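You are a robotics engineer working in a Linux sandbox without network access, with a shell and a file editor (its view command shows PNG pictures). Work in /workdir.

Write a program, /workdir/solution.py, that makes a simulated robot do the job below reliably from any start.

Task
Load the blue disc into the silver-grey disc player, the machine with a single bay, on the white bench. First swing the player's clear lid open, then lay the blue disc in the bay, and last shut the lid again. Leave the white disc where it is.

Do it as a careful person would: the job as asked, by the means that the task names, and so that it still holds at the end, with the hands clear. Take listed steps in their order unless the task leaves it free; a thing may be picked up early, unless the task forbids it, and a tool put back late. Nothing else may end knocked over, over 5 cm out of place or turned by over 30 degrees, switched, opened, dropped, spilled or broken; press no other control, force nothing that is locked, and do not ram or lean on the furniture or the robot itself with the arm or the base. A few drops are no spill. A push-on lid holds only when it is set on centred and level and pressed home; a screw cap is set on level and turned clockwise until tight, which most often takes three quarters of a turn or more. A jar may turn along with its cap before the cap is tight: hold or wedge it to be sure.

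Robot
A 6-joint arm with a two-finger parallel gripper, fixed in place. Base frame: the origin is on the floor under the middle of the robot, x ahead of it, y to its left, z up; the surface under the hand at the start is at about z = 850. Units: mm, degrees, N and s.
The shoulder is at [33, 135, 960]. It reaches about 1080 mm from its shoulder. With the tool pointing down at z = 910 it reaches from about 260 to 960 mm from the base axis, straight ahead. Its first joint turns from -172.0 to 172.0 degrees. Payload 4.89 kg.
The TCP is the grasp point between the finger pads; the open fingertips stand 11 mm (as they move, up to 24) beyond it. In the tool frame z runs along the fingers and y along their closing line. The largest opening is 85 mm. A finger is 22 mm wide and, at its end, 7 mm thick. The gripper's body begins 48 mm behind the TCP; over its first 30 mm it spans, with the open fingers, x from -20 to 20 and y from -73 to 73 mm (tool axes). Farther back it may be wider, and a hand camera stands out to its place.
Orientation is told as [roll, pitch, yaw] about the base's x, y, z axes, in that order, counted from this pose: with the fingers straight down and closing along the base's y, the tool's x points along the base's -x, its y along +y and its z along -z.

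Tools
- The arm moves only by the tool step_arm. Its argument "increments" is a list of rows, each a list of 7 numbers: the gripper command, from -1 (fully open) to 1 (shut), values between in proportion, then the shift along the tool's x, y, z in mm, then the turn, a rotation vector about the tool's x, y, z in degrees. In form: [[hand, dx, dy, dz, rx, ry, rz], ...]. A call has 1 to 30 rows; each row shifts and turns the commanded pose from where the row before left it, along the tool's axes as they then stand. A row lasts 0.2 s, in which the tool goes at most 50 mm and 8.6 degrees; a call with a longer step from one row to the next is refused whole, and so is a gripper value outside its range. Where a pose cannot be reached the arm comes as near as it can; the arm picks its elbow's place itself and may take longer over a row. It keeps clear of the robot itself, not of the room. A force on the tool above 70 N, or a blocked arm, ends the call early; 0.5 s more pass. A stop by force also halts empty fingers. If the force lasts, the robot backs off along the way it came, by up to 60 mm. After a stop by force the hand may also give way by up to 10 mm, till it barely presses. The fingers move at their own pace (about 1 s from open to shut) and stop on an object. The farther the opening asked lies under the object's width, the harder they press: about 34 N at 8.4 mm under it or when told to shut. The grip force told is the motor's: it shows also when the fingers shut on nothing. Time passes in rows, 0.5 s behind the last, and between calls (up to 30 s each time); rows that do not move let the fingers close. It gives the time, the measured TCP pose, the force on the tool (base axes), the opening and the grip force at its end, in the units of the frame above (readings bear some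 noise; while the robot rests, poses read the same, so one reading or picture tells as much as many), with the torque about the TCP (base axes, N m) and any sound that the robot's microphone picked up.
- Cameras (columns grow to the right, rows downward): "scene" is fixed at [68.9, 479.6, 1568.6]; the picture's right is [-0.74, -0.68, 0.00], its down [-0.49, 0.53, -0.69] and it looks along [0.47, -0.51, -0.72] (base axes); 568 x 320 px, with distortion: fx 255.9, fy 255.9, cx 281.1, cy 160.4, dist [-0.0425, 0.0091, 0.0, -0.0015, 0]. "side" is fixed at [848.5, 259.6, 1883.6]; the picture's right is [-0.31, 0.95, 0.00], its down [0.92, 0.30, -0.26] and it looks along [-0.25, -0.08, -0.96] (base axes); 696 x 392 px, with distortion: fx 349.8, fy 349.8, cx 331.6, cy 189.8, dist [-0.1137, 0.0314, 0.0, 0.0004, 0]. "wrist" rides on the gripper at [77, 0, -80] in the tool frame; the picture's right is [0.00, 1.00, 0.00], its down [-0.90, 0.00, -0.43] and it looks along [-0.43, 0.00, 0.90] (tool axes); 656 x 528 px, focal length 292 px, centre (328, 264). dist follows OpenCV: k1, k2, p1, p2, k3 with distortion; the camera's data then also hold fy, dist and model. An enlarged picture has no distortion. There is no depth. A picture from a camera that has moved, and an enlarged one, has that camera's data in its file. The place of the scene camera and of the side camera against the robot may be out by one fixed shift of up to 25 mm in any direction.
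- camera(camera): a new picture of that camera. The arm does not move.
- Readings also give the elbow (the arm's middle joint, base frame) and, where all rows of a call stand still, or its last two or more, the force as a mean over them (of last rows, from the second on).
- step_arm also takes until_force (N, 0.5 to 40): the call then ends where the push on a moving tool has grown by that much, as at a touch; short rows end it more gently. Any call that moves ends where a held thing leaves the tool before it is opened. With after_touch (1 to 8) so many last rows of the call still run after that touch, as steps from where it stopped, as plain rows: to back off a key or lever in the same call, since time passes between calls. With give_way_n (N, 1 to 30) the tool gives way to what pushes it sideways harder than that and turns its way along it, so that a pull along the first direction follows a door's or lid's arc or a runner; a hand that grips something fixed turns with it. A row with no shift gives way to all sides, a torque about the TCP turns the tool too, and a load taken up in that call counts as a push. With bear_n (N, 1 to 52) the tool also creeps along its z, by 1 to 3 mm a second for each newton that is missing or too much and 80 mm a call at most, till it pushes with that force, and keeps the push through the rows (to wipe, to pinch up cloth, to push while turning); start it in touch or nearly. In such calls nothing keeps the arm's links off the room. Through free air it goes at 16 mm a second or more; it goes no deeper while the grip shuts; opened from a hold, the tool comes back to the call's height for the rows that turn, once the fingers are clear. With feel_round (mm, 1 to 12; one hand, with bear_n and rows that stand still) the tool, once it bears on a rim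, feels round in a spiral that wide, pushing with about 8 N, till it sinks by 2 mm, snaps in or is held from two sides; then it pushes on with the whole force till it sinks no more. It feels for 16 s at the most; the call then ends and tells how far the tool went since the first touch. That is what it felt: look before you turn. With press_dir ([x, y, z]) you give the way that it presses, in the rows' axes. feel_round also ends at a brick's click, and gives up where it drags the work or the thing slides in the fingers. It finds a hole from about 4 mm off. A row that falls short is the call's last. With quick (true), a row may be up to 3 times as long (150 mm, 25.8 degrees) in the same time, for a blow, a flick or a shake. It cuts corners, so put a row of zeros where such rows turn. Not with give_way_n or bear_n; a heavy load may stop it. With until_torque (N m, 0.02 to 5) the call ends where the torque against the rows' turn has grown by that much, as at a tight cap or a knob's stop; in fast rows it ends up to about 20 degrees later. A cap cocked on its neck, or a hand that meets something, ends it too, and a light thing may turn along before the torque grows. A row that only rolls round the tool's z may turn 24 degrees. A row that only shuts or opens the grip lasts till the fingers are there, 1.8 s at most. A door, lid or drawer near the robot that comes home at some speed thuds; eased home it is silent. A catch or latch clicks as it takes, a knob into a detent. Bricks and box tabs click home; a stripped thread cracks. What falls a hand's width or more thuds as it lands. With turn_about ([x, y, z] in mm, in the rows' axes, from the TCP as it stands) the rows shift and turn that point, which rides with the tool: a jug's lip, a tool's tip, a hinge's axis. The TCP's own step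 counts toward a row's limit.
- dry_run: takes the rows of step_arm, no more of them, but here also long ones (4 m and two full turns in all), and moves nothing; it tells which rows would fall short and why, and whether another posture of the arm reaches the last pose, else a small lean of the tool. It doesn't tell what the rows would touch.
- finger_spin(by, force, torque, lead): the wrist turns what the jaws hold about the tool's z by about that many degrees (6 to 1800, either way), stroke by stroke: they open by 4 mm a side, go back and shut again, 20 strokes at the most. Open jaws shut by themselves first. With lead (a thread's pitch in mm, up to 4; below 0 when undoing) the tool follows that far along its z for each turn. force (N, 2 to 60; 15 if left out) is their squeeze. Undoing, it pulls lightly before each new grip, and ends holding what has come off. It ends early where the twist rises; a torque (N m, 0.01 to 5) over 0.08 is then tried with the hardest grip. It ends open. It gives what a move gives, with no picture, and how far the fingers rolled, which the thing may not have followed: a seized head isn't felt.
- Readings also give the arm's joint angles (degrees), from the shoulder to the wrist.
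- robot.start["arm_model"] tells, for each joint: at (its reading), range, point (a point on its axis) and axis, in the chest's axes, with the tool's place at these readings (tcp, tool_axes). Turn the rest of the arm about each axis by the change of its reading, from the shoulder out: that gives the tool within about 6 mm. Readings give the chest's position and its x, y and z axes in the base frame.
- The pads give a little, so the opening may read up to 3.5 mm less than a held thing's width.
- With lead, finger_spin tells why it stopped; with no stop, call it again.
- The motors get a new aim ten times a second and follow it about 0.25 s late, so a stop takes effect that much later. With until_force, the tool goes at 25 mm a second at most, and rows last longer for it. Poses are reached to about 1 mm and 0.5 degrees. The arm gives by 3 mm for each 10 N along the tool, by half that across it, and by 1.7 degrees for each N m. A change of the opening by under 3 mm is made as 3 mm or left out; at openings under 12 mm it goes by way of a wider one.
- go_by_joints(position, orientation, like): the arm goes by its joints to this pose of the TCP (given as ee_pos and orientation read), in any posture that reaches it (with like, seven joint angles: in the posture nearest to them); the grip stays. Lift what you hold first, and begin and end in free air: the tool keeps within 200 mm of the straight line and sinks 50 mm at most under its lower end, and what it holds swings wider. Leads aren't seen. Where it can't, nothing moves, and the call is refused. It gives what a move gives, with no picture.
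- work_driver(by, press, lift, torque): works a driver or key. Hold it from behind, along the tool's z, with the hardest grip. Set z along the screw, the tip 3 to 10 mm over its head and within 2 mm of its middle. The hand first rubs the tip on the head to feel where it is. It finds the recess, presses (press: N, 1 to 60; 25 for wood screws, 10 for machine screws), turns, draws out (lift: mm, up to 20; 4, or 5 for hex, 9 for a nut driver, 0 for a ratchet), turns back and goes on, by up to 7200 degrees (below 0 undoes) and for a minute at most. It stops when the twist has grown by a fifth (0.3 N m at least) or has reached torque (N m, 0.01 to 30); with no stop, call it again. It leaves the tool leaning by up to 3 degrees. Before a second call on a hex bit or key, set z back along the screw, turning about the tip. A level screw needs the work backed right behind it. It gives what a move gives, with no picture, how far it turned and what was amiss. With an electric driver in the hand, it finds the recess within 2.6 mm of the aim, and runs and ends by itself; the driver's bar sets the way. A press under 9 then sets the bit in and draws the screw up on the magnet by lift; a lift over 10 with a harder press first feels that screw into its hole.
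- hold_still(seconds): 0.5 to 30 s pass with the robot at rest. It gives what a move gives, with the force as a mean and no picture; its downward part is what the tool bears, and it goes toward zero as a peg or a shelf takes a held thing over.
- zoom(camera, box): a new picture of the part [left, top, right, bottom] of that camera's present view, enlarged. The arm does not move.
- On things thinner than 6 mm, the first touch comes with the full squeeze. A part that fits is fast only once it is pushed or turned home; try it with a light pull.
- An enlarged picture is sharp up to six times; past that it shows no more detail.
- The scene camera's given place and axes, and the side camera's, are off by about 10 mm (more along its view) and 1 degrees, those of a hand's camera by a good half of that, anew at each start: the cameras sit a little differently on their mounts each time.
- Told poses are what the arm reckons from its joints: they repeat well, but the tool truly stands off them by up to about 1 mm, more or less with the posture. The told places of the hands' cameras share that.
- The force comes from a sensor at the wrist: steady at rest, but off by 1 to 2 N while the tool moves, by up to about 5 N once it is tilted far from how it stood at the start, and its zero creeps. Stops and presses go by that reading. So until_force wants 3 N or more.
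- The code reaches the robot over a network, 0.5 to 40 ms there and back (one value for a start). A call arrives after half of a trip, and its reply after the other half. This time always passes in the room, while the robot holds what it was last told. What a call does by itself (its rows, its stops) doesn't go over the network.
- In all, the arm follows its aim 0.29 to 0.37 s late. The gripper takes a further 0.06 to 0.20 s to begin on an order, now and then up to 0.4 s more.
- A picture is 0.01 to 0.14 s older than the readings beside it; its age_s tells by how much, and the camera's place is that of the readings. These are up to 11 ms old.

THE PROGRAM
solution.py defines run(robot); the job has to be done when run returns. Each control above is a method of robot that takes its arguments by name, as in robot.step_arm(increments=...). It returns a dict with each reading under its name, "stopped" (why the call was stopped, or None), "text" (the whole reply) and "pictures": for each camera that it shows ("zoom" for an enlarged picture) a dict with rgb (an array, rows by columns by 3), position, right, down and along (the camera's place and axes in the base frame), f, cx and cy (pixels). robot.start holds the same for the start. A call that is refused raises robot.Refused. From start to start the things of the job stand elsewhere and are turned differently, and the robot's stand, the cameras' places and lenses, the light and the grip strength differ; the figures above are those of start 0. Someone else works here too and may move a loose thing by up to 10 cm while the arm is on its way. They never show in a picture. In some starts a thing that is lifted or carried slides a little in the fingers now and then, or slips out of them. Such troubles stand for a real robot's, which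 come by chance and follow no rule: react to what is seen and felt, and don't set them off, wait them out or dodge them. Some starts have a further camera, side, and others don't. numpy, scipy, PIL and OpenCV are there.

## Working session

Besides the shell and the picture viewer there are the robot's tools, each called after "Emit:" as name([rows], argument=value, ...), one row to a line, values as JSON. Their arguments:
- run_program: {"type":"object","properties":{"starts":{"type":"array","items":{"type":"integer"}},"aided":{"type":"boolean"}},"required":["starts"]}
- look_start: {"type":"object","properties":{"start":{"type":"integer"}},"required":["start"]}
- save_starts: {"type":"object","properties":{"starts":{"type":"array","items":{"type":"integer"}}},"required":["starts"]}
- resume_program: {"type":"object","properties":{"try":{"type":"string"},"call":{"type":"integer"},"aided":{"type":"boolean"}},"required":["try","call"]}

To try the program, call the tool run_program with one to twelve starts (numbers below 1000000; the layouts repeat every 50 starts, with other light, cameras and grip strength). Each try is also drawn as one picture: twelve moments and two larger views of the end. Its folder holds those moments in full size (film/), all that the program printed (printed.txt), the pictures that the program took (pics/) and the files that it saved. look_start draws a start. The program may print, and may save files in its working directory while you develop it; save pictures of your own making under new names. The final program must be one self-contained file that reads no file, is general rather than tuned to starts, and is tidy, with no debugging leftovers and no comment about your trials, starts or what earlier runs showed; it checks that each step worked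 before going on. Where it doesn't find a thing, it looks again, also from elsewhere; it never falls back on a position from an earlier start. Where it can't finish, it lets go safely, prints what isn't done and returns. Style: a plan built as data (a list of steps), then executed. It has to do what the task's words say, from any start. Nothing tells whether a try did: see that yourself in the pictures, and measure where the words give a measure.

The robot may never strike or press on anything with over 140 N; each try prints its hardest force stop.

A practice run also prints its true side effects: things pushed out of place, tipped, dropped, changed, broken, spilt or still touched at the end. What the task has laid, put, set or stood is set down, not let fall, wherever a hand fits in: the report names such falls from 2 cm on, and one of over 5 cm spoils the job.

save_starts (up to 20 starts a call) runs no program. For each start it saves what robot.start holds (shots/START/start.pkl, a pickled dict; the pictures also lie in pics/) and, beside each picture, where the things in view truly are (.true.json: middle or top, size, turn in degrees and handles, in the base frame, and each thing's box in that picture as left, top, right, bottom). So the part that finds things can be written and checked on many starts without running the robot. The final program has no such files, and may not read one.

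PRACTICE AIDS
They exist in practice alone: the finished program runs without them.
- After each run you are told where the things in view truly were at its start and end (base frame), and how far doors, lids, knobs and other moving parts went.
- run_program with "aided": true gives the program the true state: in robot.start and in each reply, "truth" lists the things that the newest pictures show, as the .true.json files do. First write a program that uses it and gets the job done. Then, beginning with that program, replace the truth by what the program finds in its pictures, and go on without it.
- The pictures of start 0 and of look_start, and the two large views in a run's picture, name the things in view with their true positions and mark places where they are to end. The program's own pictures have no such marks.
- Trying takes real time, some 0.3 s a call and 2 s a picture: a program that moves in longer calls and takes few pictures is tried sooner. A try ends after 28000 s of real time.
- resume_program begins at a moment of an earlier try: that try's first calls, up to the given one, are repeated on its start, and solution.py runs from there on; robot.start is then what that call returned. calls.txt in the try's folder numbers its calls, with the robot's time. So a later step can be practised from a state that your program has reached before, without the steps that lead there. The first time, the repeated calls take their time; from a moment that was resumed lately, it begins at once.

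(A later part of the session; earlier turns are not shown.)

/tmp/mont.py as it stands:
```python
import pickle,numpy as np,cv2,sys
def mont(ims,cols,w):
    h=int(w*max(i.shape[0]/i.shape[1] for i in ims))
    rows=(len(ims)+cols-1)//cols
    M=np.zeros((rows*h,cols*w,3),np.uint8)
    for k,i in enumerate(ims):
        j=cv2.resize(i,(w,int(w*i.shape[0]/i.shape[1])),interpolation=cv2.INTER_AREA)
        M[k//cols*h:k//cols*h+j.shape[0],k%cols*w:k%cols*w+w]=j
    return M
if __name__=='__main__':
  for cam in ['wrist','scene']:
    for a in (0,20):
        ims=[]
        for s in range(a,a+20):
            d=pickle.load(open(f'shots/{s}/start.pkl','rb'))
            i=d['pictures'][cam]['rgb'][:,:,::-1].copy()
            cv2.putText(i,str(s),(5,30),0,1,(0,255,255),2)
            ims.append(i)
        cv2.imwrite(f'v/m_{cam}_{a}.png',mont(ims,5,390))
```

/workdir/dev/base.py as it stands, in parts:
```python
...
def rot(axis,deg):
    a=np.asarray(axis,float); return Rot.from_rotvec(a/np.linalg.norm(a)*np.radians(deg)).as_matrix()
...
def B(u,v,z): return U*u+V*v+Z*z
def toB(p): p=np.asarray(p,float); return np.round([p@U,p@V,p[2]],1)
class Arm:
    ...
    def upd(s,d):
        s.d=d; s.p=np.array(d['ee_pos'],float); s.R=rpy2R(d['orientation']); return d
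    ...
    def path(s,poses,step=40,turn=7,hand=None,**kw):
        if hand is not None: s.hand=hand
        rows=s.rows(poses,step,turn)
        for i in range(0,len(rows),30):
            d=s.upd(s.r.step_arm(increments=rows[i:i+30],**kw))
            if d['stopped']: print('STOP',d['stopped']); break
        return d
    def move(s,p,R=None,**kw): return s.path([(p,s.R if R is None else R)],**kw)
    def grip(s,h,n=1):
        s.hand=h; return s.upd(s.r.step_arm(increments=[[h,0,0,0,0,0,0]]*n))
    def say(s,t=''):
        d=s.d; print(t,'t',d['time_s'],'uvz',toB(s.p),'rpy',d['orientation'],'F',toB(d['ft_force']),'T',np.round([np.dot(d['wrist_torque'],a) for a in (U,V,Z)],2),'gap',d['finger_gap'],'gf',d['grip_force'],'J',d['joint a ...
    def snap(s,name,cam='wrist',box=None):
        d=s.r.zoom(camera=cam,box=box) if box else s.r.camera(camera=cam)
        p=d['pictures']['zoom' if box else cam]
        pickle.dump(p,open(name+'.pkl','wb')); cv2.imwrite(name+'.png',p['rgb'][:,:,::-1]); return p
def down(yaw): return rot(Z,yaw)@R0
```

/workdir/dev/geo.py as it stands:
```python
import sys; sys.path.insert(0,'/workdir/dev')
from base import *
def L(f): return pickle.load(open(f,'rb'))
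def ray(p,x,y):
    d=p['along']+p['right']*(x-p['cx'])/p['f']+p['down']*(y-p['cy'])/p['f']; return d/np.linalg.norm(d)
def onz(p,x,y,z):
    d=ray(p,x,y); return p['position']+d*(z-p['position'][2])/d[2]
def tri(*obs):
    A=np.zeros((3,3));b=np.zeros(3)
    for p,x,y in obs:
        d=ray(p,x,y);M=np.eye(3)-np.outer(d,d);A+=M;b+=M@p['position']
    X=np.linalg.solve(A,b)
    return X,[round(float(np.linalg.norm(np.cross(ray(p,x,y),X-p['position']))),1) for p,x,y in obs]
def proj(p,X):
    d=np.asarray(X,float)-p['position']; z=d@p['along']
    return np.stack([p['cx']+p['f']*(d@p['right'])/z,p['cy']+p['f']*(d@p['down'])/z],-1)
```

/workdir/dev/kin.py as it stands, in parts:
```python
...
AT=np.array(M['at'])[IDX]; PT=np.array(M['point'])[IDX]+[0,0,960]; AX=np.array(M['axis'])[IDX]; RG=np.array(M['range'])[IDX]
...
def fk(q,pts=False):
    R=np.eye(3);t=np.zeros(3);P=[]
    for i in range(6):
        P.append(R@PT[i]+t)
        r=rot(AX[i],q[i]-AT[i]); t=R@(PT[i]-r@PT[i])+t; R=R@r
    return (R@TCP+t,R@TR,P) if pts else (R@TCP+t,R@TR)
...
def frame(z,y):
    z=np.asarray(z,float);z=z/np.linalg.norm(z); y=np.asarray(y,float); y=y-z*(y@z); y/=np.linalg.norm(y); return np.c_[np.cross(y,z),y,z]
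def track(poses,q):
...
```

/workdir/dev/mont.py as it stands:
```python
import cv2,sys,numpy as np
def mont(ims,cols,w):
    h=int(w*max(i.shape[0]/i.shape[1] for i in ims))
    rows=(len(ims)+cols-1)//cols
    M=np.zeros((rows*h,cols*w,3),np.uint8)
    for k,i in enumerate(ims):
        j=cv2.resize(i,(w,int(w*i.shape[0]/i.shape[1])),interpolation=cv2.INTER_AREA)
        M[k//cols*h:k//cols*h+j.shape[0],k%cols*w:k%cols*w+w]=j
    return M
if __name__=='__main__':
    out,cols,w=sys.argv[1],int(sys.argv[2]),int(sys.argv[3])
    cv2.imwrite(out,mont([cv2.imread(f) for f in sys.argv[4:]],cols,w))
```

```bash
cd /workdir; cat > /tmp/k.py <<'E'
import sys; sys.path.insert(0,'/workdir/dev')
from kin import *
np.set_printoptions(precision=0,suppress=True,linewidth=200)
def hd(psi): return V*np.cos(np.radians(psi))+U*np.sin(np.radians(psi))
def side(psi,th,sg):
    h=hd(psi); z=h*np.cos(np.radians(th))-Z*np.sin(np.radians(th)); n=h*np.sin(np.radians(th))+Z*np.cos(np.radians(th))
    return frame(z,sg*n)
for e in (248,348):
  for u in (300,400,500,600,700):
    for psi in (-45,-30,0,30,45):
        sg=1
        c=B(u,e+20,851); tcp=c-hd(psi)*(48+24)
        o=track([(B(u,e+100,1100),down(45)),(tcp+Z*150,side(psi,90,sg)),(tcp+Z*100,side(psi,45,sg)),(tcp,side(psi,0,sg))],AT.copy())
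        q,er=o[-1]; P=fk(q,1)[2]
        print(e,u,psi,q,round(er),'w1',toB(P[3]).round(),'w1b',toB(P[4]).round(),'w2',toB(P[5]).round())
print('place')
for bu,bv in ((350,685),(450,685),(350,785),(450,785)):
  for psi in (-30,0,30):
    for th in (22,50):
        tcp=B(bu,bv,950)-hd(psi)*70
        o=track([(B(bu,bv-200,1100),down(45)),(tcp+Z*100-V*100,side(psi,90,1)),(tcp,side(psi,th,1))],AT.copy())
        q,er=o[-1]; P=fk(q,1)[2]
        print(bu,bv,psi,th,q,round(er),'w1',toB(P[3]).round(),'w1b',toB(P[4]).round(),'w2',toB(P[5]).round())
E
python3 /tmp/k.py
```

```text
248 300 -45 [-61.  39. 112.  60.  61. -90.] 0 w1 [487. -76. 951.] w1b [522.  46. 951.] w2 [451. 117. 851.]
248 300 -30 [-70.  34. 122.  67.  55. -90.] 0 w1 [ 403. -119.  951.] w1b [457.  -4. 951.] w2 [407.  83. 851.]
248 300 0 [-93.  27. 147.  83.  48. -90.] 0 w1 [ 205. -130.  951.] w1b [300. -46. 951.] w2 [300.  54. 851.]
248 300 30 [-173. -108.  180.  -17.  101.  -90.] 21 w1 [ 67.  63. 950.] w1b [167. -16. 950.] w2 [213.  73. 850.]
248 300 45 [-148. -210.  180. -123.   68.  -91.] 83 w1 [ 46.  24. 932.] w1b [169.  -4. 932.] w2 [228.  81. 835.]
248 400 -45 [-58.  47.  93.  50.  58. -90.] 0 w1 [593. -78. 951.] w1b [622.  46. 951.] w2 [551. 117. 851.]
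248 400 -30 [-65.  42. 105.  56.  50. -90.] 0 w1 [ 513. -123.  951.] w1b [557.  -4. 951.] w2 [507.  83. 851.]
248 400 0 [-80.  31. 131.  72.  35. -90.] 0 w1 [ 327. -150.  951.] w1b [400. -46. 951.] w2 [400.  54. 851.]
248 400 30 [-99.  26. 158.  94.  24. -90.] 0 w1 [141. -79. 951.] w1b [243.  -4. 951.] w2 [293.  83. 851.]
248 400 45 [-147. -106.  180.  -16.   57.  -90.] 2 w1 [ 56.  72. 951.] w1b [180.  46. 951.] w2 [251. 116. 851.]
248 500 -45 [-56.  57.  71.  38.  56. -90.] 0 w1 [698. -79. 951.] w1b [722.  46. 951.] w2 [651. 117. 851.]
248 500 -30 [-62.  50.  85.  46.  47. -90.] 0 w1 [ 620. -126.  951.] w1b [657.  -4. 951.] w2 [607.  83. 851.]
248 500 0 [-73.  38. 114.  62.  28. -90.] 0 w1 [ 441. -158.  951.] w1b [500. -46. 951.] w2 [500.  54. 851.]
248 500 30 [-80.  28. 141.  79.   5. -90.] 0 w1 [ 270. -108.  951.] w1b [343.  -4. 951.] w2 [393.  83. 851.]
248 500 45 [-79.  74. 139. 303.  11.  90.] 0 w1 [207. -60. 751.] w1b [278.  46. 751.] w2 [349. 117. 851.]
248 600 -45 [-55.  72.  40.  21.  55. -90.] 0 w1 [801. -79. 951.] w1b [822.  46. 951.] w2 [751. 117. 851.]
248 600 -30 [-60.  61.  61.  33.  45. -90.] 0 w1 [ 725. -127.  951.] w1b [757.  -4. 951.] w2 [707.  83. 851.]
248 600 0 [-68.  46.  96.  51.  23. -90.] 0 w1 [ 551. -163.  951.] w1b [600. -46. 951.] w2 [600.  54. 851.]
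248 600 30 [-71.  64. 116. 270.   4.  90.] 0 w1 [ 387. -118.  751.] w1b [443.  -4. 751.] w2 [493.  83. 851.]
248 600 45 [-68.  66. 126. 282.  22.  90.] 0 w1 [328. -71. 751.] w1b [378.  46. 751.] w2 [449. 117. 851.]
248 700 -45 [-55.  90.  -0.   3.  51. -88.] 42 w1 [849. -89. 963.] w1b [870.  36. 963.] w2 [811. 111. 858.]
248 700 -30 [-58.  81.  20.  11.  43. -90.] 0 w1 [ 829. -128.  951.] w1b [857.  -4. 951.] w2 [807.  83. 851.]
248 700 0 [-64.  55.  75.  40.  19. -90.] 0 w1 [ 658. -166.  951.] w1b [700. -46. 951.] w2 [700.  54. 851.]
248 700 30 [-66.  66. 100. 256.   9.  90.] 0 w1 [ 498. -123.  751.] w1b [543.  -4. 751.] w2 [593.  83. 851.]
248 700 45 [-62.  65. 111. 266.  28.  90.] 0 w1 [440. -75. 751.] w1b [478.  46. 751.] w2 [549. 117. 851.]
348 300 -45 [-49.  40. 110.  59.  49. -90.] 0 w1 [514.  19. 951.] w1b [522. 146. 951.] w2 [451. 217. 851.]
348 300 -30 [-56.  34. 122.  67.  41. -90.] 0 w1 [432. -28. 951.] w1b [457.  96. 951.] w2 [407. 183. 851.]
348 300 0 [-74.  26. 149.  85.  29. -90.] 0 w1 [239. -57. 951.] w1b [300.  54. 951.] w2 [300. 154. 851.]
348 300 30 [-123. -107.  180.  -17.   50.  -90.] 22 w1 [ 43.  75. 950.] w1b [167. 101. 950.] w2 [214. 189. 850.]
348 300 45 [ -61. -113.  209.  186.   31.   90.] 23 w1 [ 44.  49. 751.] w1b [ 79. 171. 751.] w2 [152. 240. 851.]
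348 400 -45 [-48.  48.  91.  49.  48. -90.] 0 w1 [615.  19. 951.] w1b [622. 146. 951.] w2 [551. 217. 851.]
348 400 -30 [-54.  42. 105.  56.  39. -90.] 0 w1 [537. -29. 951.] w1b [557.  96. 951.] w2 [507. 183. 851.]
348 400 0 [-65.  31. 132.  73.  20. -90.] 0 w1 [356. -65. 951.] w1b [400.  54. 951.] w2 [400. 154. 851.]
348 400 30 [-70.  78. 143. 311.   5.  90.] 0 w1 [189. -19. 751.] w1b [243.  96. 751.] w2 [293. 183. 851.]
348 400 45 [-59.  88. 147. 325.  31.  90.] 0 w1 [146.  23. 751.] w1b [178. 146. 751.] w2 [249. 217. 851.]
348 500 -45 [-48.  58.  69.  37.  48. -90.] 0 w1 [716.  19. 951.] w1b [722. 146. 951.] w2 [651. 217. 851.]
348 500 -30 [-53.  50.  85.  46.  38. -90.] 0 w1 [640. -30. 951.] w1b [657.  96. 951.] w2 [607. 183. 851.]
348 500 0 [-61.  37. 115.  63.  16. -90.] 0 w1 [466. -68. 951.] w1b [500.  54. 951.] w2 [500. 154. 851.]
348 500 30 [-61.  67. 130. 287.  14.  90.] 0 w1 [308. -26. 751.] w1b [343.  96. 751.] w2 [393. 183. 851.]
348 500 45 [-53.  71. 137. 298.  37.  90.] 0 w1 [261.  20. 751.] w1b [278. 146. 751.] w2 [349. 217. 851.]
348 600 -45 [-47.  73.  37.  20.  47. -90.] 0 w1 [817.  19. 951.] w1b [822. 146. 951.] w2 [751. 217. 851.]
348 600 -30 [-51.  62.  61.  33.  36. -90.] 0 w1 [743. -30. 951.] w1b [757.  96. 951.] w2 [707. 183. 851.]
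348 600 0 [-58.  45.  97.  52.  13. -90.] 0 w1 [572. -70. 951.] w1b [600.  54. 951.] w2 [600. 154. 851.]
348 600 30 [-57.  64. 116. 270.  18.  90.] 0 w1 [417. -28. 751.] w1b [443.  96. 751.] w2 [493. 183. 851.]
348 600 45 [-50.  65. 124. 279.  40.  90.] 0 w1 [366.  20. 751.] w1b [378. 146. 751.] w2 [449. 217. 851.]
348 700 -45 [-48.  90.  -0.   4.  44. -87.] 45 w1 [859.   4. 964.] w1b [866. 130. 964.] w2 [809. 206. 859.]
348 700 -30 [-51.  81.  20.  11.  36. -90.] 0 w1 [844. -30. 951.] w1b [857.  96. 951.] w2 [807. 183. 851.]
348 700 0 [-56.  55.  76.  41.  11. -90.] 0 w1 [676. -71. 951.] w1b [700.  54. 951.] w2 [700. 154. 851.]
348 700 30 [-54.  66. 100. 256.  21.  90.] 0 w1 [522. -29. 751.] w1b [543.  96. 751.] w2 [593. 183. 851.]
348 700 45 [-49.  65. 109. 264.  41.  90.] 0 w1 [469.  19. 751.] w1b [478. 146. 751.] w2 [549. 217. 851.]
place
350 685 -30 22 [-18.  29. 106. 129.  22.  -7.] 0 w1 [ 468.  272. 1052.] w1b [ 409.  384. 1052.] w2 [ 451.  510. 1003.]
350 685 -30 50 [-11.  24. 100. 127.  50.   5.] 0 w1 [ 452.  328. 1129.] w1b [ 380.  434. 1129.] w2 [ 431.  545. 1059.]
350 685 0 22 [-13.  32. 124. 209.  38.  59.] 0 w1 [365. 251. 961.] w1b [298. 358. 961.] w2 [ 350.  483. 1003.]
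350 685 0 50 [ -6.  18. 116. 162.  60.  46.] 0 w1 [ 360.  305. 1089.] w1b [ 281.  404. 1089.] w2 [ 350.  524. 1059.]
350 685 30 22 [  4.  33. 128. 228.  80.  86.] 0 w1 [273. 318. 948.] w1b [178. 401. 948.] w2 [ 249.  510. 1003.]
350 685 30 50 [  6.  18. 120. 178.  84.  83.] 0 w1 [ 286.  349. 1072.] w1b [ 188.  430. 1072.] w2 [ 269.  545. 1059.]
450 685 -30 22 [-21.  36.  90. 111.  23. -17.] 0 w1 [ 560.  275. 1068.] w1b [ 509.  392. 1068.] w2 [ 551.  510. 1003.]
450 685 -30 50 [-16.  32.  86. 117.  50.  -1.] 0 w1 [ 538.  330. 1136.] w1b [ 476.  440. 1136.] w2 [ 531.  545. 1059.]
450 685 0 22 [-19.  36. 113. 197.  34.  53.] 0 w1 [445. 247. 967.] w1b [389. 361. 967.] w2 [ 450.  483. 1003.]
450 685 0 50 [-13.  24. 106. 154.  57.  40.] 0 w1 [ 441.  303. 1094.] w1b [ 373.  411. 1094.] w2 [ 450.  524. 1059.]
450 685 30 22 [ -6.  35. 120. 222.  71.  82.] 0 w1 [353. 307. 949.] w1b [272. 405. 949.] w2 [ 349.  510. 1003.]
450 685 30 50 [ -3.  23. 113. 174.  79.  76.] 0 w1 [ 364.  343. 1073.] w1b [ 279.  437. 1073.] w2 [ 369.  545. 1059.]
350 785 -30 22 [-10.  40.  94. 147.  23.  14.] 0 w1 [ 491.  370. 1018.] w1b [ 418.  474. 1018.] w2 [ 451.  610. 1003.]
350 785 -30 50 [ -4.  34.  86. 129.  51.  15.] 0 w1 [ 472.  429. 1119.] w1b [ 389.  524. 1119.] w2 [ 431.  645. 1059.]
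350 785 0 22 [ -4.  39. 109. 207.  46.  67.] 0 w1 [394. 361. 955.] w1b [311. 456. 955.] w2 [ 350.  583. 1003.]
350 785 0 50 [  1.  28. 102. 161.  64.  54.] 0 w1 [ 383.  410. 1084.] w1b [ 291.  498. 1084.] w2 [ 350.  624. 1059.]
350 785 30 22 [ 12.  39. 112. 219.  87.  89.] 0 w1 [288. 429. 948.] w1b [182. 499. 948.] w2 [ 249.  610. 1003.]
350 785 30 50 [ 12.  28. 104. 172.  88.  88.] 0 w1 [ 302.  456. 1071.] w1b [ 196.  525. 1071.] w2 [ 269.  645. 1059.]
450 785 -30 22 [-14.  45.  79. 126.  22.   2.] 0 w1 [ 577.  370. 1037.] w1b [ 511.  479. 1037.] w2 [ 551.  610. 1003.]
450 785 -30 50 [ -9.  42.  71. 118.  50.   8.] 0 w1 [ 558.  428. 1126.] w1b [ 482.  531. 1126.] w2 [ 531.  645. 1059.]
450 785 0 22 [-10.  43.  99. 197.  41.  62.] 0 w1 [476. 353. 959.] w1b [403. 458. 959.] w2 [ 450.  583. 1003.]
450 785 0 50 [ -5.  34.  91. 153.  61.  48.] 0 w1 [ 464.  406. 1088.] w1b [ 383.  503. 1088.] w2 [ 450.  624. 1059.]
450 785 30 22 [  3.  42. 105. 214.  79.  85.] 0 w1 [371. 416. 948.] w1b [277. 502. 948.] w2 [ 349.  610. 1003.]
450 785 30 50 [  4.  32.  97. 169.  83.  82.] 0 w1 [ 383.  448. 1072.] w1b [ 287.  531. 1072.] w2 [ 369.  645. 1059.]
```

View /workdir/runs/005_start1/film.png

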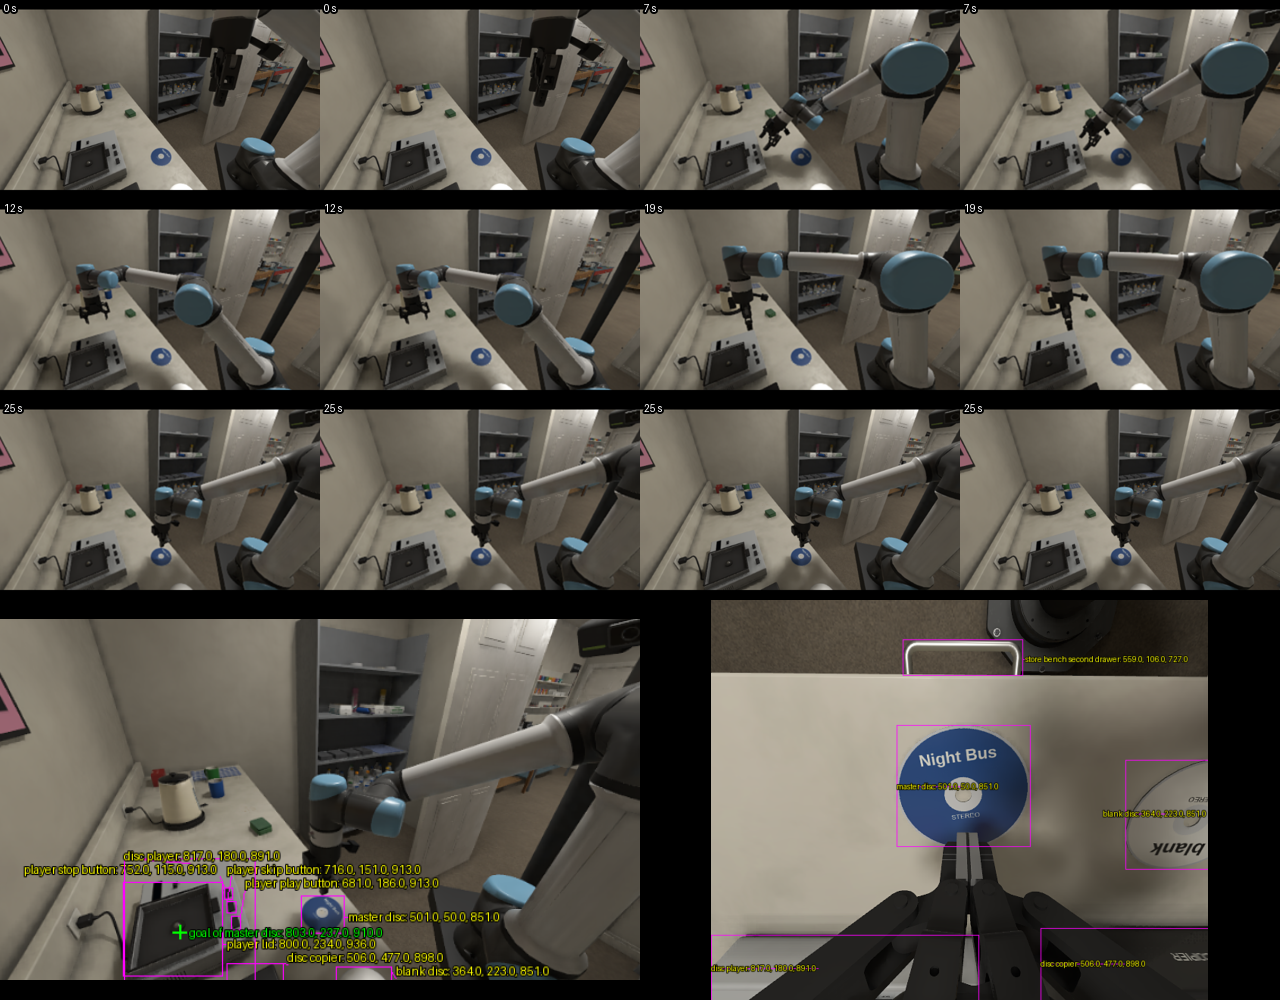

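```bash
cd /workdir; python3 - <<'E'
import sys; sys.path.insert(0,'/workdir/dev')
from geo import *
from mont import mont
ims=[]
for s in (2,4,5,7,9,19,24,26,32,33,34,37):
    d=L(f'shots/{s}/start.pkl'); print(s,toB(d['pictures']['scene']['position']),toB(d['pictures']['side']['position']))
    i=d['pictures']['side']['rgb'][:,:,::-1].copy(); cv2.putText(i,str(s),(5,30),0,1,(0,255,255),2); ims.append(i)
cv2.imwrite('v/a.png',mont(ims,3,640))
print([tuple(int(x) for x in toB(L(f'shots/{s}/start.pkl')['pictures']['side']['position'])) for s in range(40)])
E
```

```text
2 [ 739.1 -144.8 1573.7] [ 550.   585.5 1852.6]
4 [ 517.5 -166.8 1573.7] [ 223.   737.7 1894.8]
5 [ 496.9 -390.8 1575.4] [ 400.6  597.4 1894. ]
7 [ 589.6 -283.  1574.9] [ 378.9  611.5 1903.6]
9 [ 728.3 -145.5 1576.8] [ 581.4  379.7 1907.6]
19 [ 492.5 -164.7 1422.7] [ 539.6  640.9 1881. ]
24 [ 641.9  -33.  1425.2] [ 564.1  675.5 1873.7]
26 [ 716.2 -155.8 1575.8] [  62.9  654.  1865.5]
32 [ 623.8  -36.8 1420.4] [ 654.3  734.  1933.9]
33 [ 630.2  -35.3 1419.9] [ 360.6  709.3 2248.8]
34 [ 614.8  -43.  1418.2] [  98.2  796.6 1953.9]
37 [ 593.7 -279.7 1574. ] [ 461.7  663.  1943.9]
[(416, 783, 1883), (456, 386, 1911), (550, 585, 1852), (320, 493, 1947), (223, 737, 1894), (400, 597, 1894), (573, 442, 1916), (378, 611, 1903), (316, 768, 1902), (581, 379, 1907), (337, 780, 1861), (442, 578, 1915), (443, 551, 1940), (200, 619, 1922), (711, 513, 1867), (579, 516, 1926), (376, 786, 1856), (634, 571, 1867), (223, 393, 1927), (539, 640, 1881), (471, 675, 1894), (471, 532, 1923), (325, 661, 1912), (253, 455, 1940), (564, 675, 1873), (316, 774, 1934), (62, 654, 1865), (412, 501, 1929), (487, 644, 1937), (211, 658, 1899), (540, 825, 1847), (753, 386, 1866), (654, 734, 1933), (360, 709, 2248), (98, 796, 1953), (349, 788, 1871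), (318, 555, 1919), (461, 663, 1943), (470, 696, 1893), (454, 430, 1907)]
```

View /workdir/v/a.png

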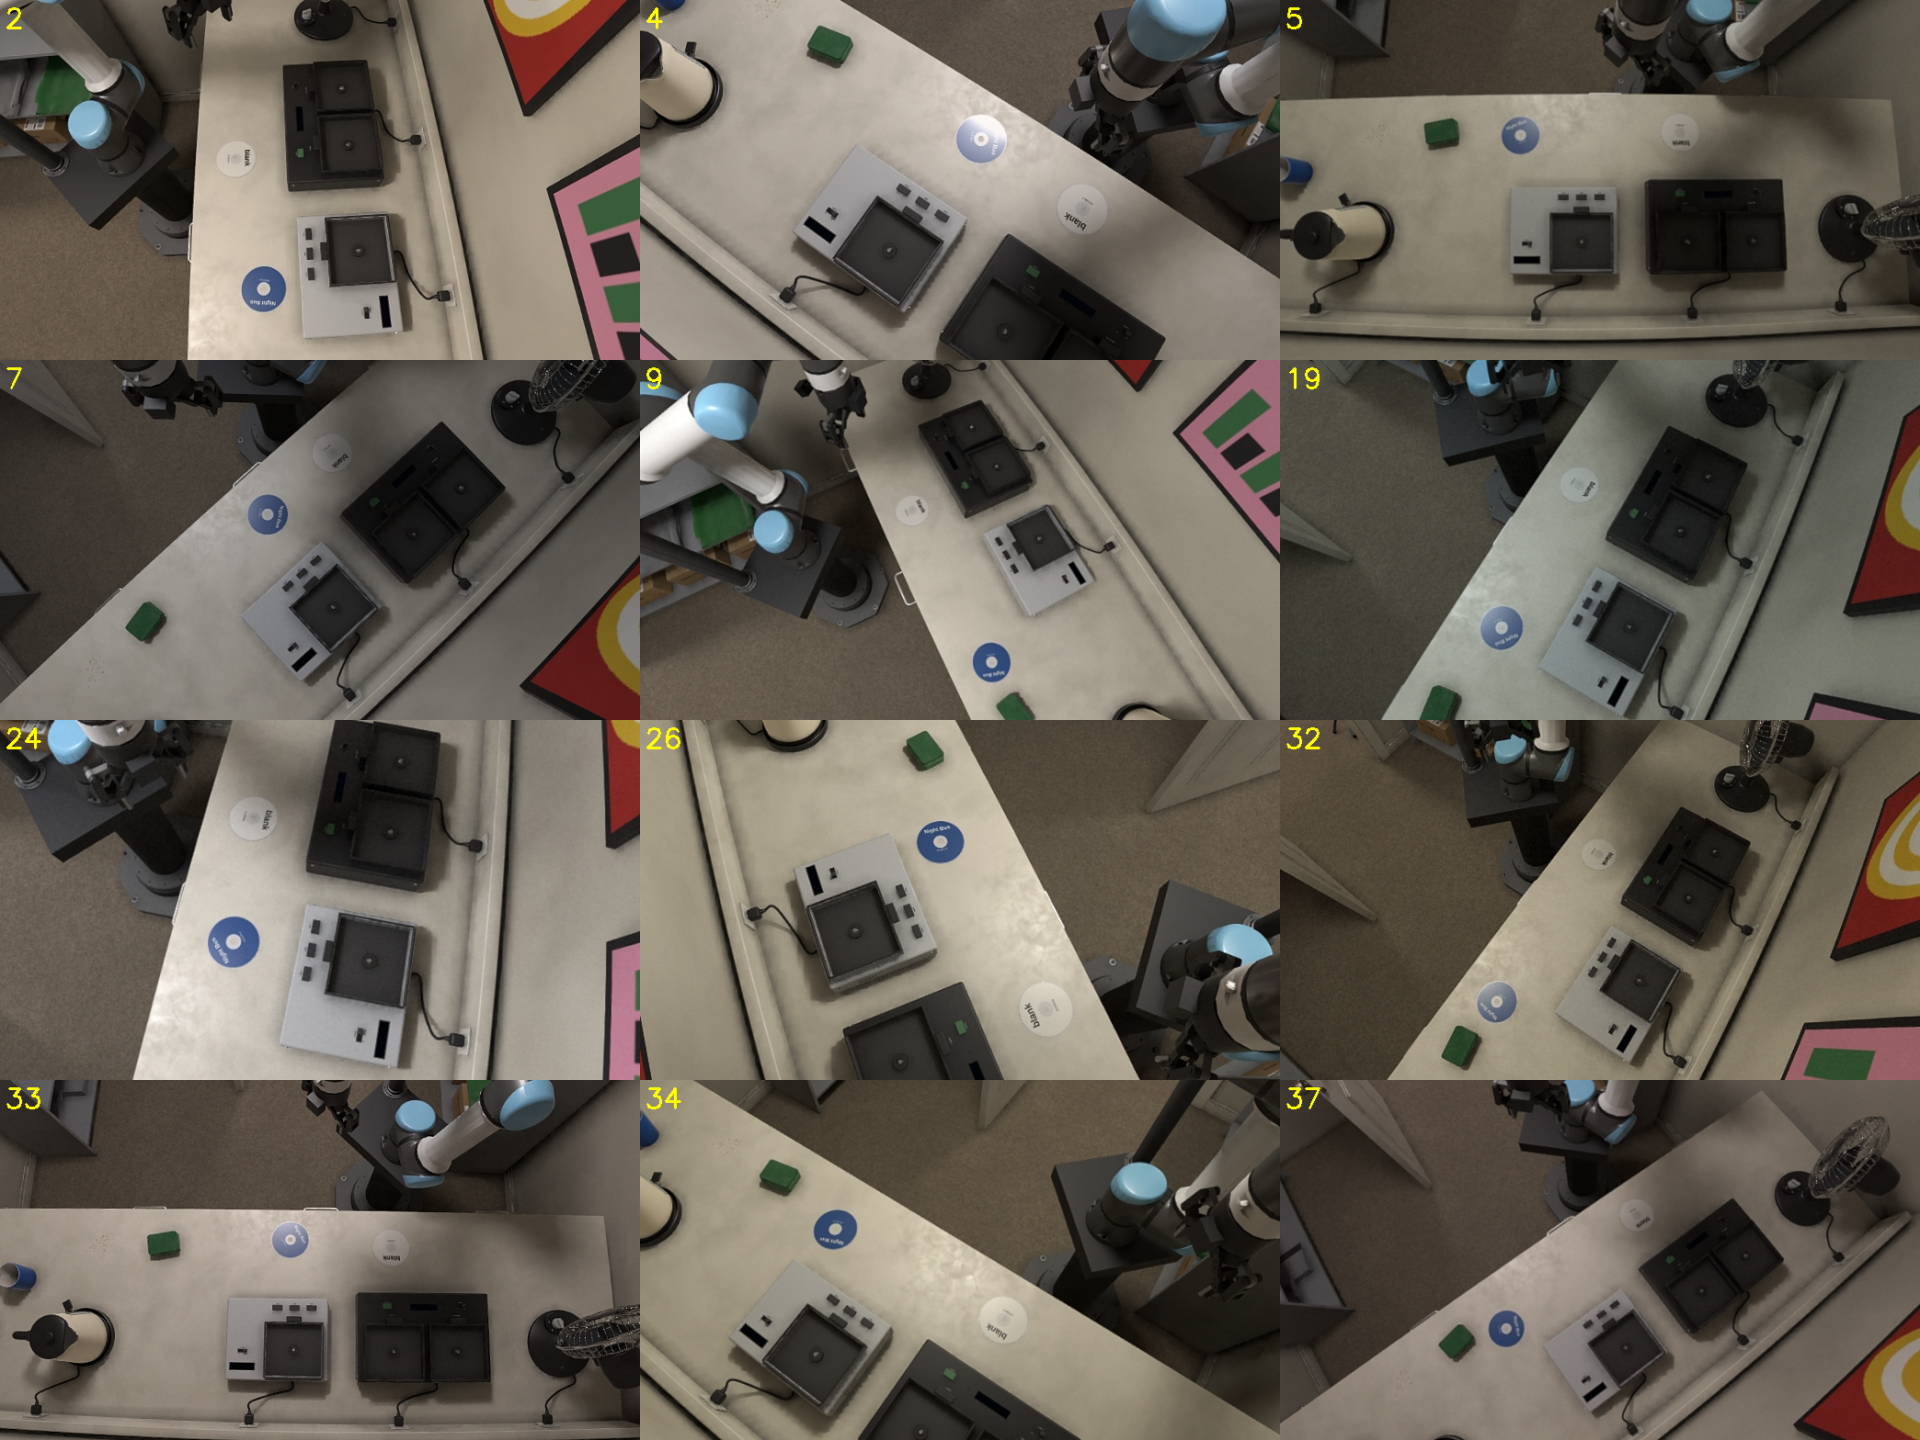

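```bash
cd /workdir; cat >> dev/base.py <<'E'
def frame(z,y):
    z=np.asarray(z,float);z=z/np.linalg.norm(z); y=np.asarray(y,float); y=y-z*(y@z); y/=np.linalg.norm(y); return np.c_[np.cross(y,z),y,z]
def hd(psi): return V*np.cos(np.radians(psi))+U*np.sin(np.radians(psi))
def side(psi,th):
    h=hd(psi); c,s=np.cos(np.radians(th)),np.sin(np.radians(th))
    return frame(h*c-Z*s,h*s+Z*c)
def tipoff(g): return 11+np.sqrt(57.5**2-(g/2-5.5)**2)-44
def cmd(g): return float(np.clip(1-2*g/85,-1,1))
def proj(p,X):
    d=np.asarray(X,float)-p['position']; z=d@p['along']
    return np.stack([p['cx']+p['f']*(d@p['right'])/z,p['cy']+p['f']*(d@p['down'])/z],-1)
def zs(a,name,X,k,cam='wrist'):
    p=a.r.camera(camera=cam)['pictures'][cam]; H,W=p['rgb'].shape[:2]; c=proj(p,X); w,h=W/2/k,H/2/k
    c=np.clip(c,[w,h],[W-w,H-h])
    return a.snap(name,cam,box=[int(c[0]-w),int(c[1]-h),int(c[0]+w),int(c[1]+h)])
def truth(a,name,cams=('side',)):
    for c in cams:
        for t in a.r.camera(camera=c).get('truth',[]):
            if t['name']==name: return t
def tell(a,name='master disc'):
    t=truth(a,name,('side','scene','wrist'))
    if t: print('   TRUE',name,toB(t['centre']),{k:t[k] for k in ('tilt','now','foot_top_z','yaw') if k in t})
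    else: print('   TRUE',name,'unseen')
    return t
E
cat > dev/e1.py <<'E'
def lidpose(bay,ang,r=165,n=1,back=0):
    hinge=bay+V*79.2+Z*25
    Q=rot(U,-ang)
    tip=hinge+Q@(-V*r+Z*n)
    R=rot(U,50-10*ang/100)@down(45)
    return tip-R[:,2]*(tipoff(43)+back),R
def run(robot):
    a=Arm(robot)
    T={t['name']:t for t in robot.start['truth']}
    bay=np.array(T['player bay']['top'])
    a.move(bay-V*200+Z*200,down(45),hand=cmd(62))
    a.move(*lidpose(bay,0,back=40)); a.say()
    a.move(*lidpose(bay,0),step=8,until_force=6); a.say()
    a.snap('a1')
    a.grip(cmd(39),4); a.say('grip')
    a.snap('a2')
    for a0 in range(0,100,20):
        a.path([lidpose(bay,x) for x in np.linspace(a0,a0+20,6)[1:]],until_force=15); a.say(f'ang {a0+20}'); tell(a,'player lid')
    a.snap('a3')
    a.grip(cmd(62),3); a.say('open')
    a.move(*lidpose(bay,100,back=60)); a.say(); tell(a,'player lid')
    a.snap('a4')
    a.move(bay-V*100+Z*200,down(45),hand=-1); a.say()
    a.move(bay-V*50+Z*120,down(45),hand=-1); a.say()
    zs(a,'a5',bay,2)
    a.move(bay-V*200+Z*200,down(45)); a.say()
    d=np.array(tell(a)['centre'])
    a.move(d+Z*120,down(45),hand=1)
    p=d+V*15
    a.move(p+Z*(24+12)); a.say()
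    a.move(p+Z*(24-6),step=2,until_force=4); a.say('touch')
    a.upd(robot.hold_still(seconds=0.5)); a.say('still')
    edge=bay@V-437
    goal=B(d@U+40,edge+22,0)-d; goal[2]=0
    n=int(np.linalg.norm(goal)/5)
    st=a.R.T@goal/n
    a.upd(robot.step_arm(increments=[[1,*st,0,0,0]]*n,bear_n=5)); a.say('drag'); print(a.d['text'])
    tell(a)
    a.move(a.p+Z*100); tell(a)
    a.snap('a6')
E
cat dev/base.py dev/e1.py > solution.py
```

```text
(no output)
```

Emit:
run_program(starts=[1], aided=true)

```text
start 1: the program ran to its end; ended at 44 s after 36 calls; force stops 0; side effects: none; picture: runs/006_start1/film.png
truly, at the start (base frame, mm): player lid middle [800.0, 234.0, 936.0], turned to -0.0 degrees (shut 0.0, open 100.0); master disc middle [501.0, 50.0, 851.0], turned 143.0 degrees; player bay top [803.0, 237.0, 910.0], turned -45.0 degrees; copier start button middle [520.0, 336.0, 928.0], slid to -0.0 (shut 0.0, open 3.0)
truly, at the end (base frame, mm): player lid middle [868.0, 302.0, 1019.0], turned to 98.5 degrees (shut 0.0, open 100.0); master disc middle [494.0, 4.0, 851.0], turned 143.0 degrees; player bay top [803.0, 237.0, 910.0], turned -45.0 degrees; store bench second drawer middle [559.0, 106.0, 727.0], slid to 0.0 (shut 0.0, open 360.0); player play button middle [681.0, 186.0, 913.0], slid to -0.0 (shut 0.0, open 3.0); player skip button middle [716.0, 151.0, 913.0], slid to -0.0 (shut 0.0, open 3.0); blank disc middle [364.0, 223.0, 851.0], turned -45.0 degrees; player stop button middle [752.0, 115.0, 913.0], slid to -0.0 (shut 0.0, open 3.0); copier start button middle [520.0, 336.0, 928.0], slid to -0.0 (shut 0.0, open 3.0); disc player middle [817.0, 180.0, 891.0], turned -45.0 degrees; player power switch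 middle [907.0, 139.0, 916.0], slid to 0.0 (shut 0.0, open 14.0)
truly, parts that move: player lid turns from 0 (shut) to 100 (open) degrees: -0 at the start, -0 to 98.5 on the way, 98.5 at the end; copier start button slides from 0 (shut) to 3 (open) mm: -0 at the start, -0 to -0 on the way, -0 at the end; player skip button slides from 0 (shut) to 3 (open) mm: -0 at the start, -0 to -0 on the way, -0 at the end; player stop button slides from 0 (shut) to 3 (open) mm: -0 at the start, -0 to -0 on the way, -0 at the end; player play button slides from 0 (shut) to 3 (open) mm: -0 at the start, -0 to -0 on the way, -0 at the end; player power switch slides from 0 (shut) to 14 (open) mm: 0 at the start, 0 to 0 on the way, 0 at the end; disc copy lid turns from 0 (shut) to 100 (open) degrees: -0 at the start, -0 to -0 on the way, -0 at the end; store bench second drawer slides from 0 (shut) to 360 (open) mm: 0 at the start, 0 to 0 on the way, 0 at the end
.  1116.9] rpy [-0.1, -39.7, 45.0] F [-0.8  1.8 -0.3] T [-0.15 -0.13 -0.16] gap 62.9 gf 0.0 J [4.9, 34.8, 0.0, 64.0, 131.3, 65.8, -32.8] None
 t 27.6 uvz [ 402.7  791.  1155.4] rpy [-0.4, -40.2, 45.1] F [-0.4  1.9 -0.6] T [-0.13 -0.07 -0.1 ] gap 62.9 gf 0.0 J [2.6, 28.9, 0.0, 67.7, 128.8, 64.5, -34.9] None
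   TRUE player lid [ 400.2  827.3 1019. ] {'now': 98.5}
 t 29.5 uvz [ 400.2  635.3 1111.2] rpy [0.2, -0.1, 44.9] F [0.6 0.3 0.1] T [-0.06  0.07  0.01] gap 85.2 gf 0.1 J [2.7, 26.2, 0.0, 62.1, 88.2, 89.8, -42.2] None
 t 30.7 uvz [ 400.   685.4 1029.8] rpy [0.2, 0.2, 44.9] F [0.3 0.8 0.8] T [-0.12  0.02  0.01] gap 85.2 gf 0.0 J [5.4, 33.6, 0.0, 62.6, 95.8, 90.0, -39.5] None
 t 32.4 uvz [ 399.9  534.6 1109.9] rpy [-0.4, 0.0, 44.9] F [ 0.3 -0.4  0.5] T [0.04 0.05 0.  ] gap 85.2 gf 0.0 J [-3.6, 13.8, 0.0, 79.4, 93.4, 90.2, -48.5] None
   TRUE master disc [318.9 389.6 851. ] {'tilt': 0, 'foot_top_z': [850.0, 851.0], 'yaw': 143.0}
 t 35.4 uvz [318.8 404.8 887.1] rpy [0.0, 0.1, 45.0] F [0.8 0.4 0.7] T [-0.05  0.09  0.03] gap 0.0 gf 22.4 J [-9.4, 5.0, 0.0, 125.4, 130.4, 90.1, -54.4] None
STOP stopped in row 9: the force on the tool changed by as much as was asked; the commanded pose now lies on the row's line, as far along as the tool got
touch t 37.7 uvz [319.2 405.  875.6] rpy [-0.1, 0.0, 45.0] F [0.5 0.1 1.5] T [-0.03  0.08  0.01] gap 0.0 gf 19.6 J [-9.4, 6.4, 0.0, 126.2, 132.6, 90.0, -54.4] stopped in row 9: the force on the tool changed by as much as was asked; the commanded pose now lies on the row's line, as far along as the tool got
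still t 38.7 uvz [319.2 405.  875.6] rpy [-0.1, 0.0, 45.0] F [0.9 0.2 1.2] T [-0.06  0.13  0.01] gap 0.0 gf 20.4 J [-9.4, 6.3, 0.0, 126.2, 132.6, 90.0, -54.4] None
drag t 42.3 uvz [359.8 336.1 875.1] rpy [0.0, 0.0, 44.9] F [-0.4  1.8  3.3] T [-0.13  0.08  0.02] gap 0.0 gf 20.5 J [-20.3, 3.2, 0.0, 129.7, 133.0, 90.0, -65.2] None
time_s: 42.3
ee_pos: [492.1, -16.8, 875.1]
orientation: [0.0, 0.0, 44.9]
ft_force: [1.0, 1.5, 3.3]
wrist_torque: [-0.03, 0.15, 0.02]
finger_gap: 0.0
grip_force: 20.5
joint angles: [-20.3, 3.2, 0.0, 129.7, 133.0, 90.0, -65.2]
elbow: [85.1, -2.2, 1384.0]
joints allow a turn about the tool's z of: [240.0, -110.0]
chest position: [-0.0, 0.2, 960.0]
chest axes: [[1.0, 0.0, 0.0001], [0.0, 1.0, 0.0], [-0.0001, 0.0, 1.0]]
   TRUE master disc [347.2 352.8 851. ] {'tilt': 0, 'foot_top_z': [850.0, 851.0], 'yaw': 143.0}
   TRUE master disc [346.5 352.1 851. ] {'tilt': 0, 'foot_top_z': [850.0, 851.0], 'yaw': 143.0}
```

```bash
cd /workdir; head -24 runs/006_start1/printed.txt | cut -c1-210; python3 dev/mont.py v/a.png 3 656 runs/006_start1/a?.png
```

```text
 t 4.8 uvz [400.5 601.6 976.2] rpy [-0.6, -49.9, 45.5] F [-0.8  1.9 -0.1] T [-0.13 -0.11 -0.17] gap 62.3 gf 0.0 J [-13.7, 19.4, 0.0, 116.5, 167.9, 49.4, -46.7] None
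 t 7.1 uvz [400.1 632.4 950.4] rpy [0.2, -50.2, 44.9] F [-1.7  1.8 -0.3] T [-0.11 -0.19 -0.27] gap 62.3 gf 0.0 J [-10.9, 25.3, 0.0, 113.4, 172.4, 50.4, -43.5] None
grip t 9.5 uvz [399.7 632.4 950.4] rpy [0.3, -50.2, 45.0] F [-1.6  1.3  0. ] T [-0.21 -0.19  0.13] gap 44.0 gf 17.2 J [-10.9, 25.2, 0.0, 113.5, 172.4, 50.3, -43.5] None
ang 20 t 12.5 uvz [ 399.5  643.2 1007. ] rpy [0.0, -47.8, 44.9] F [-4.9  0.1 -0.4] T [-0.24 -0.03  0.  ] gap 44.0 gf 17.5 J [-9.3, 20.0, 0.0, 108.5, 161.3, 53.0, -43.0] None
   TRUE player lid [400.2 735.4 964. ] {'now': 19.5}
ang 40 t 15.5 uvz [ 399.7  673.1 1058. ] rpy [0.1, -45.9, 45.1] F [-4.6  1.3 -0.6] T [-0.25 -0.16 -0.09] gap 44.0 gf 18.2 J [-6.5, 18.9, 0.0, 100.1, 151.6, 55.7, -41.3] None
   TRUE player lid [400.2 749.5 989. ] {'now': 39.4}
ang 60 t 18.4 uvz [ 399.7  716.7 1094.5] rpy [0.0, -44.3, 45.0] F [-7.4  1.3  0. ] T [-0.23 -0.1  -0.28] gap 44.0 gf 17.4 J [-2.8, 21.5, 0.0, 89.9, 144.5, 58.8, -38.2] None
   TRUE player lid [ 400.2  770.7 1008. ] {'now': 58.7}
ang 80 t 21.6 uvz [ 399.9  772.5 1115.4] rpy [0.2, -42.1, 45.0] F [-6.3  1.8  1.9] T [ 0.01  0.11 -0.01] gap 44.0 gf 18.5 J [1.2, 27.2, 0.0, 77.2, 137.4, 62.2, -35.5] None
   TRUE player lid [ 400.2  799.  1018. ] {'now': 78.8}
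ang 100 t 24.5 uvz [ 399.5  829.3 1116.7] rpy [-0.2, -39.8, 45.0] F [-8.6  1.3  6.5] T [-0.23  0.11  0.03] gap 44.0 gf 17.7 J [4.9, 34.7, 0.0, 64.3, 131.6, 65.8, -32.8] None
   TRUE player lid [ 400.2  827.3 1019. ] {'now': 98.3}
open t 26.6 uvz [ 400.1  830.  1116.9] rpy [-0.1, -39.7, 45.0] F [-0.8  1.8 -0.3] T [-0.15 -0.13 -0.16] gap 62.9 gf 0.0 J [4.9, 34.8, 0.0, 64.0, 131.3, 65.8, -32.8] None
 t 27.6 uvz [ 402.7  791.  1155.4] rpy [-0.4, -40.2, 45.1] F [-0.4  1.9 -0.6] T [-0.13 -0.07 -0.1 ] gap 62.9 gf 0.0 J [2.6, 28.9, 0.0, 67.7, 128.8, 64.5, -34.9] None
   TRUE player lid [ 400.2  827.3 1019. ] {'now': 98.5}
 t 29.5 uvz [ 400.2  635.3 1111.2] rpy [0.2, -0.1, 44.9] F [0.6 0.3 0.1] T [-0.06  0.07  0.01] gap 85.2 gf 0.1 J [2.7, 26.2, 0.0, 62.1, 88.2, 89.8, -42.2] None
 t 30.7 uvz [ 400.   685.4 1029.8] rpy [0.2, 0.2, 44.9] F [0.3 0.8 0.8] T [-0.12  0.02  0.01] gap 85.2 gf 0.0 J [5.4, 33.6, 0.0, 62.6, 95.8, 90.0, -39.5] None
 t 32.4 uvz [ 399.9  534.6 1109.9] rpy [-0.4, 0.0, 44.9] F [ 0.3 -0.4  0.5] T [0.04 0.05 0.  ] gap 85.2 gf 0.0 J [-3.6, 13.8, 0.0, 79.4, 93.4, 90.2, -48.5] None
   TRUE master disc [318.9 389.6 851. ] {'tilt': 0, 'foot_top_z': [850.0, 851.0], 'yaw': 143.0}
 t 35.4 uvz [318.8 404.8 887.1] rpy [0.0, 0.1, 45.0] F [0.8 0.4 0.7] T [-0.05  0.09  0.03] gap 0.0 gf 22.4 J [-9.4, 5.0, 0.0, 125.4, 130.4, 90.1, -54.4] None
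STOP stopped in row 9: the force on the tool changed by as much as was asked; the commanded pose now lies on the row's line, as far along as the tool got
touch t 37.7 uvz [319.2 405.  875.6] rpy [-0.1, 0.0, 45.0] F [0.5 0.1 1.5] T [-0.03  0.08  0.01] gap 0.0 gf 19.6 J [-9.4, 6.4, 0.0, 126.2, 132.6, 90.0, -54.4] stopped in row 9: the force on the tool changed by 
still t 38.7 uvz [319.2 405.  875.6] rpy [-0.1, 0.0, 45.0] F [0.9 0.2 1.2] T [-0.06  0.13  0.01] gap 0.0 gf 20.4 J [-9.4, 6.3, 0.0, 126.2, 132.6, 90.0, -54.4] None
```

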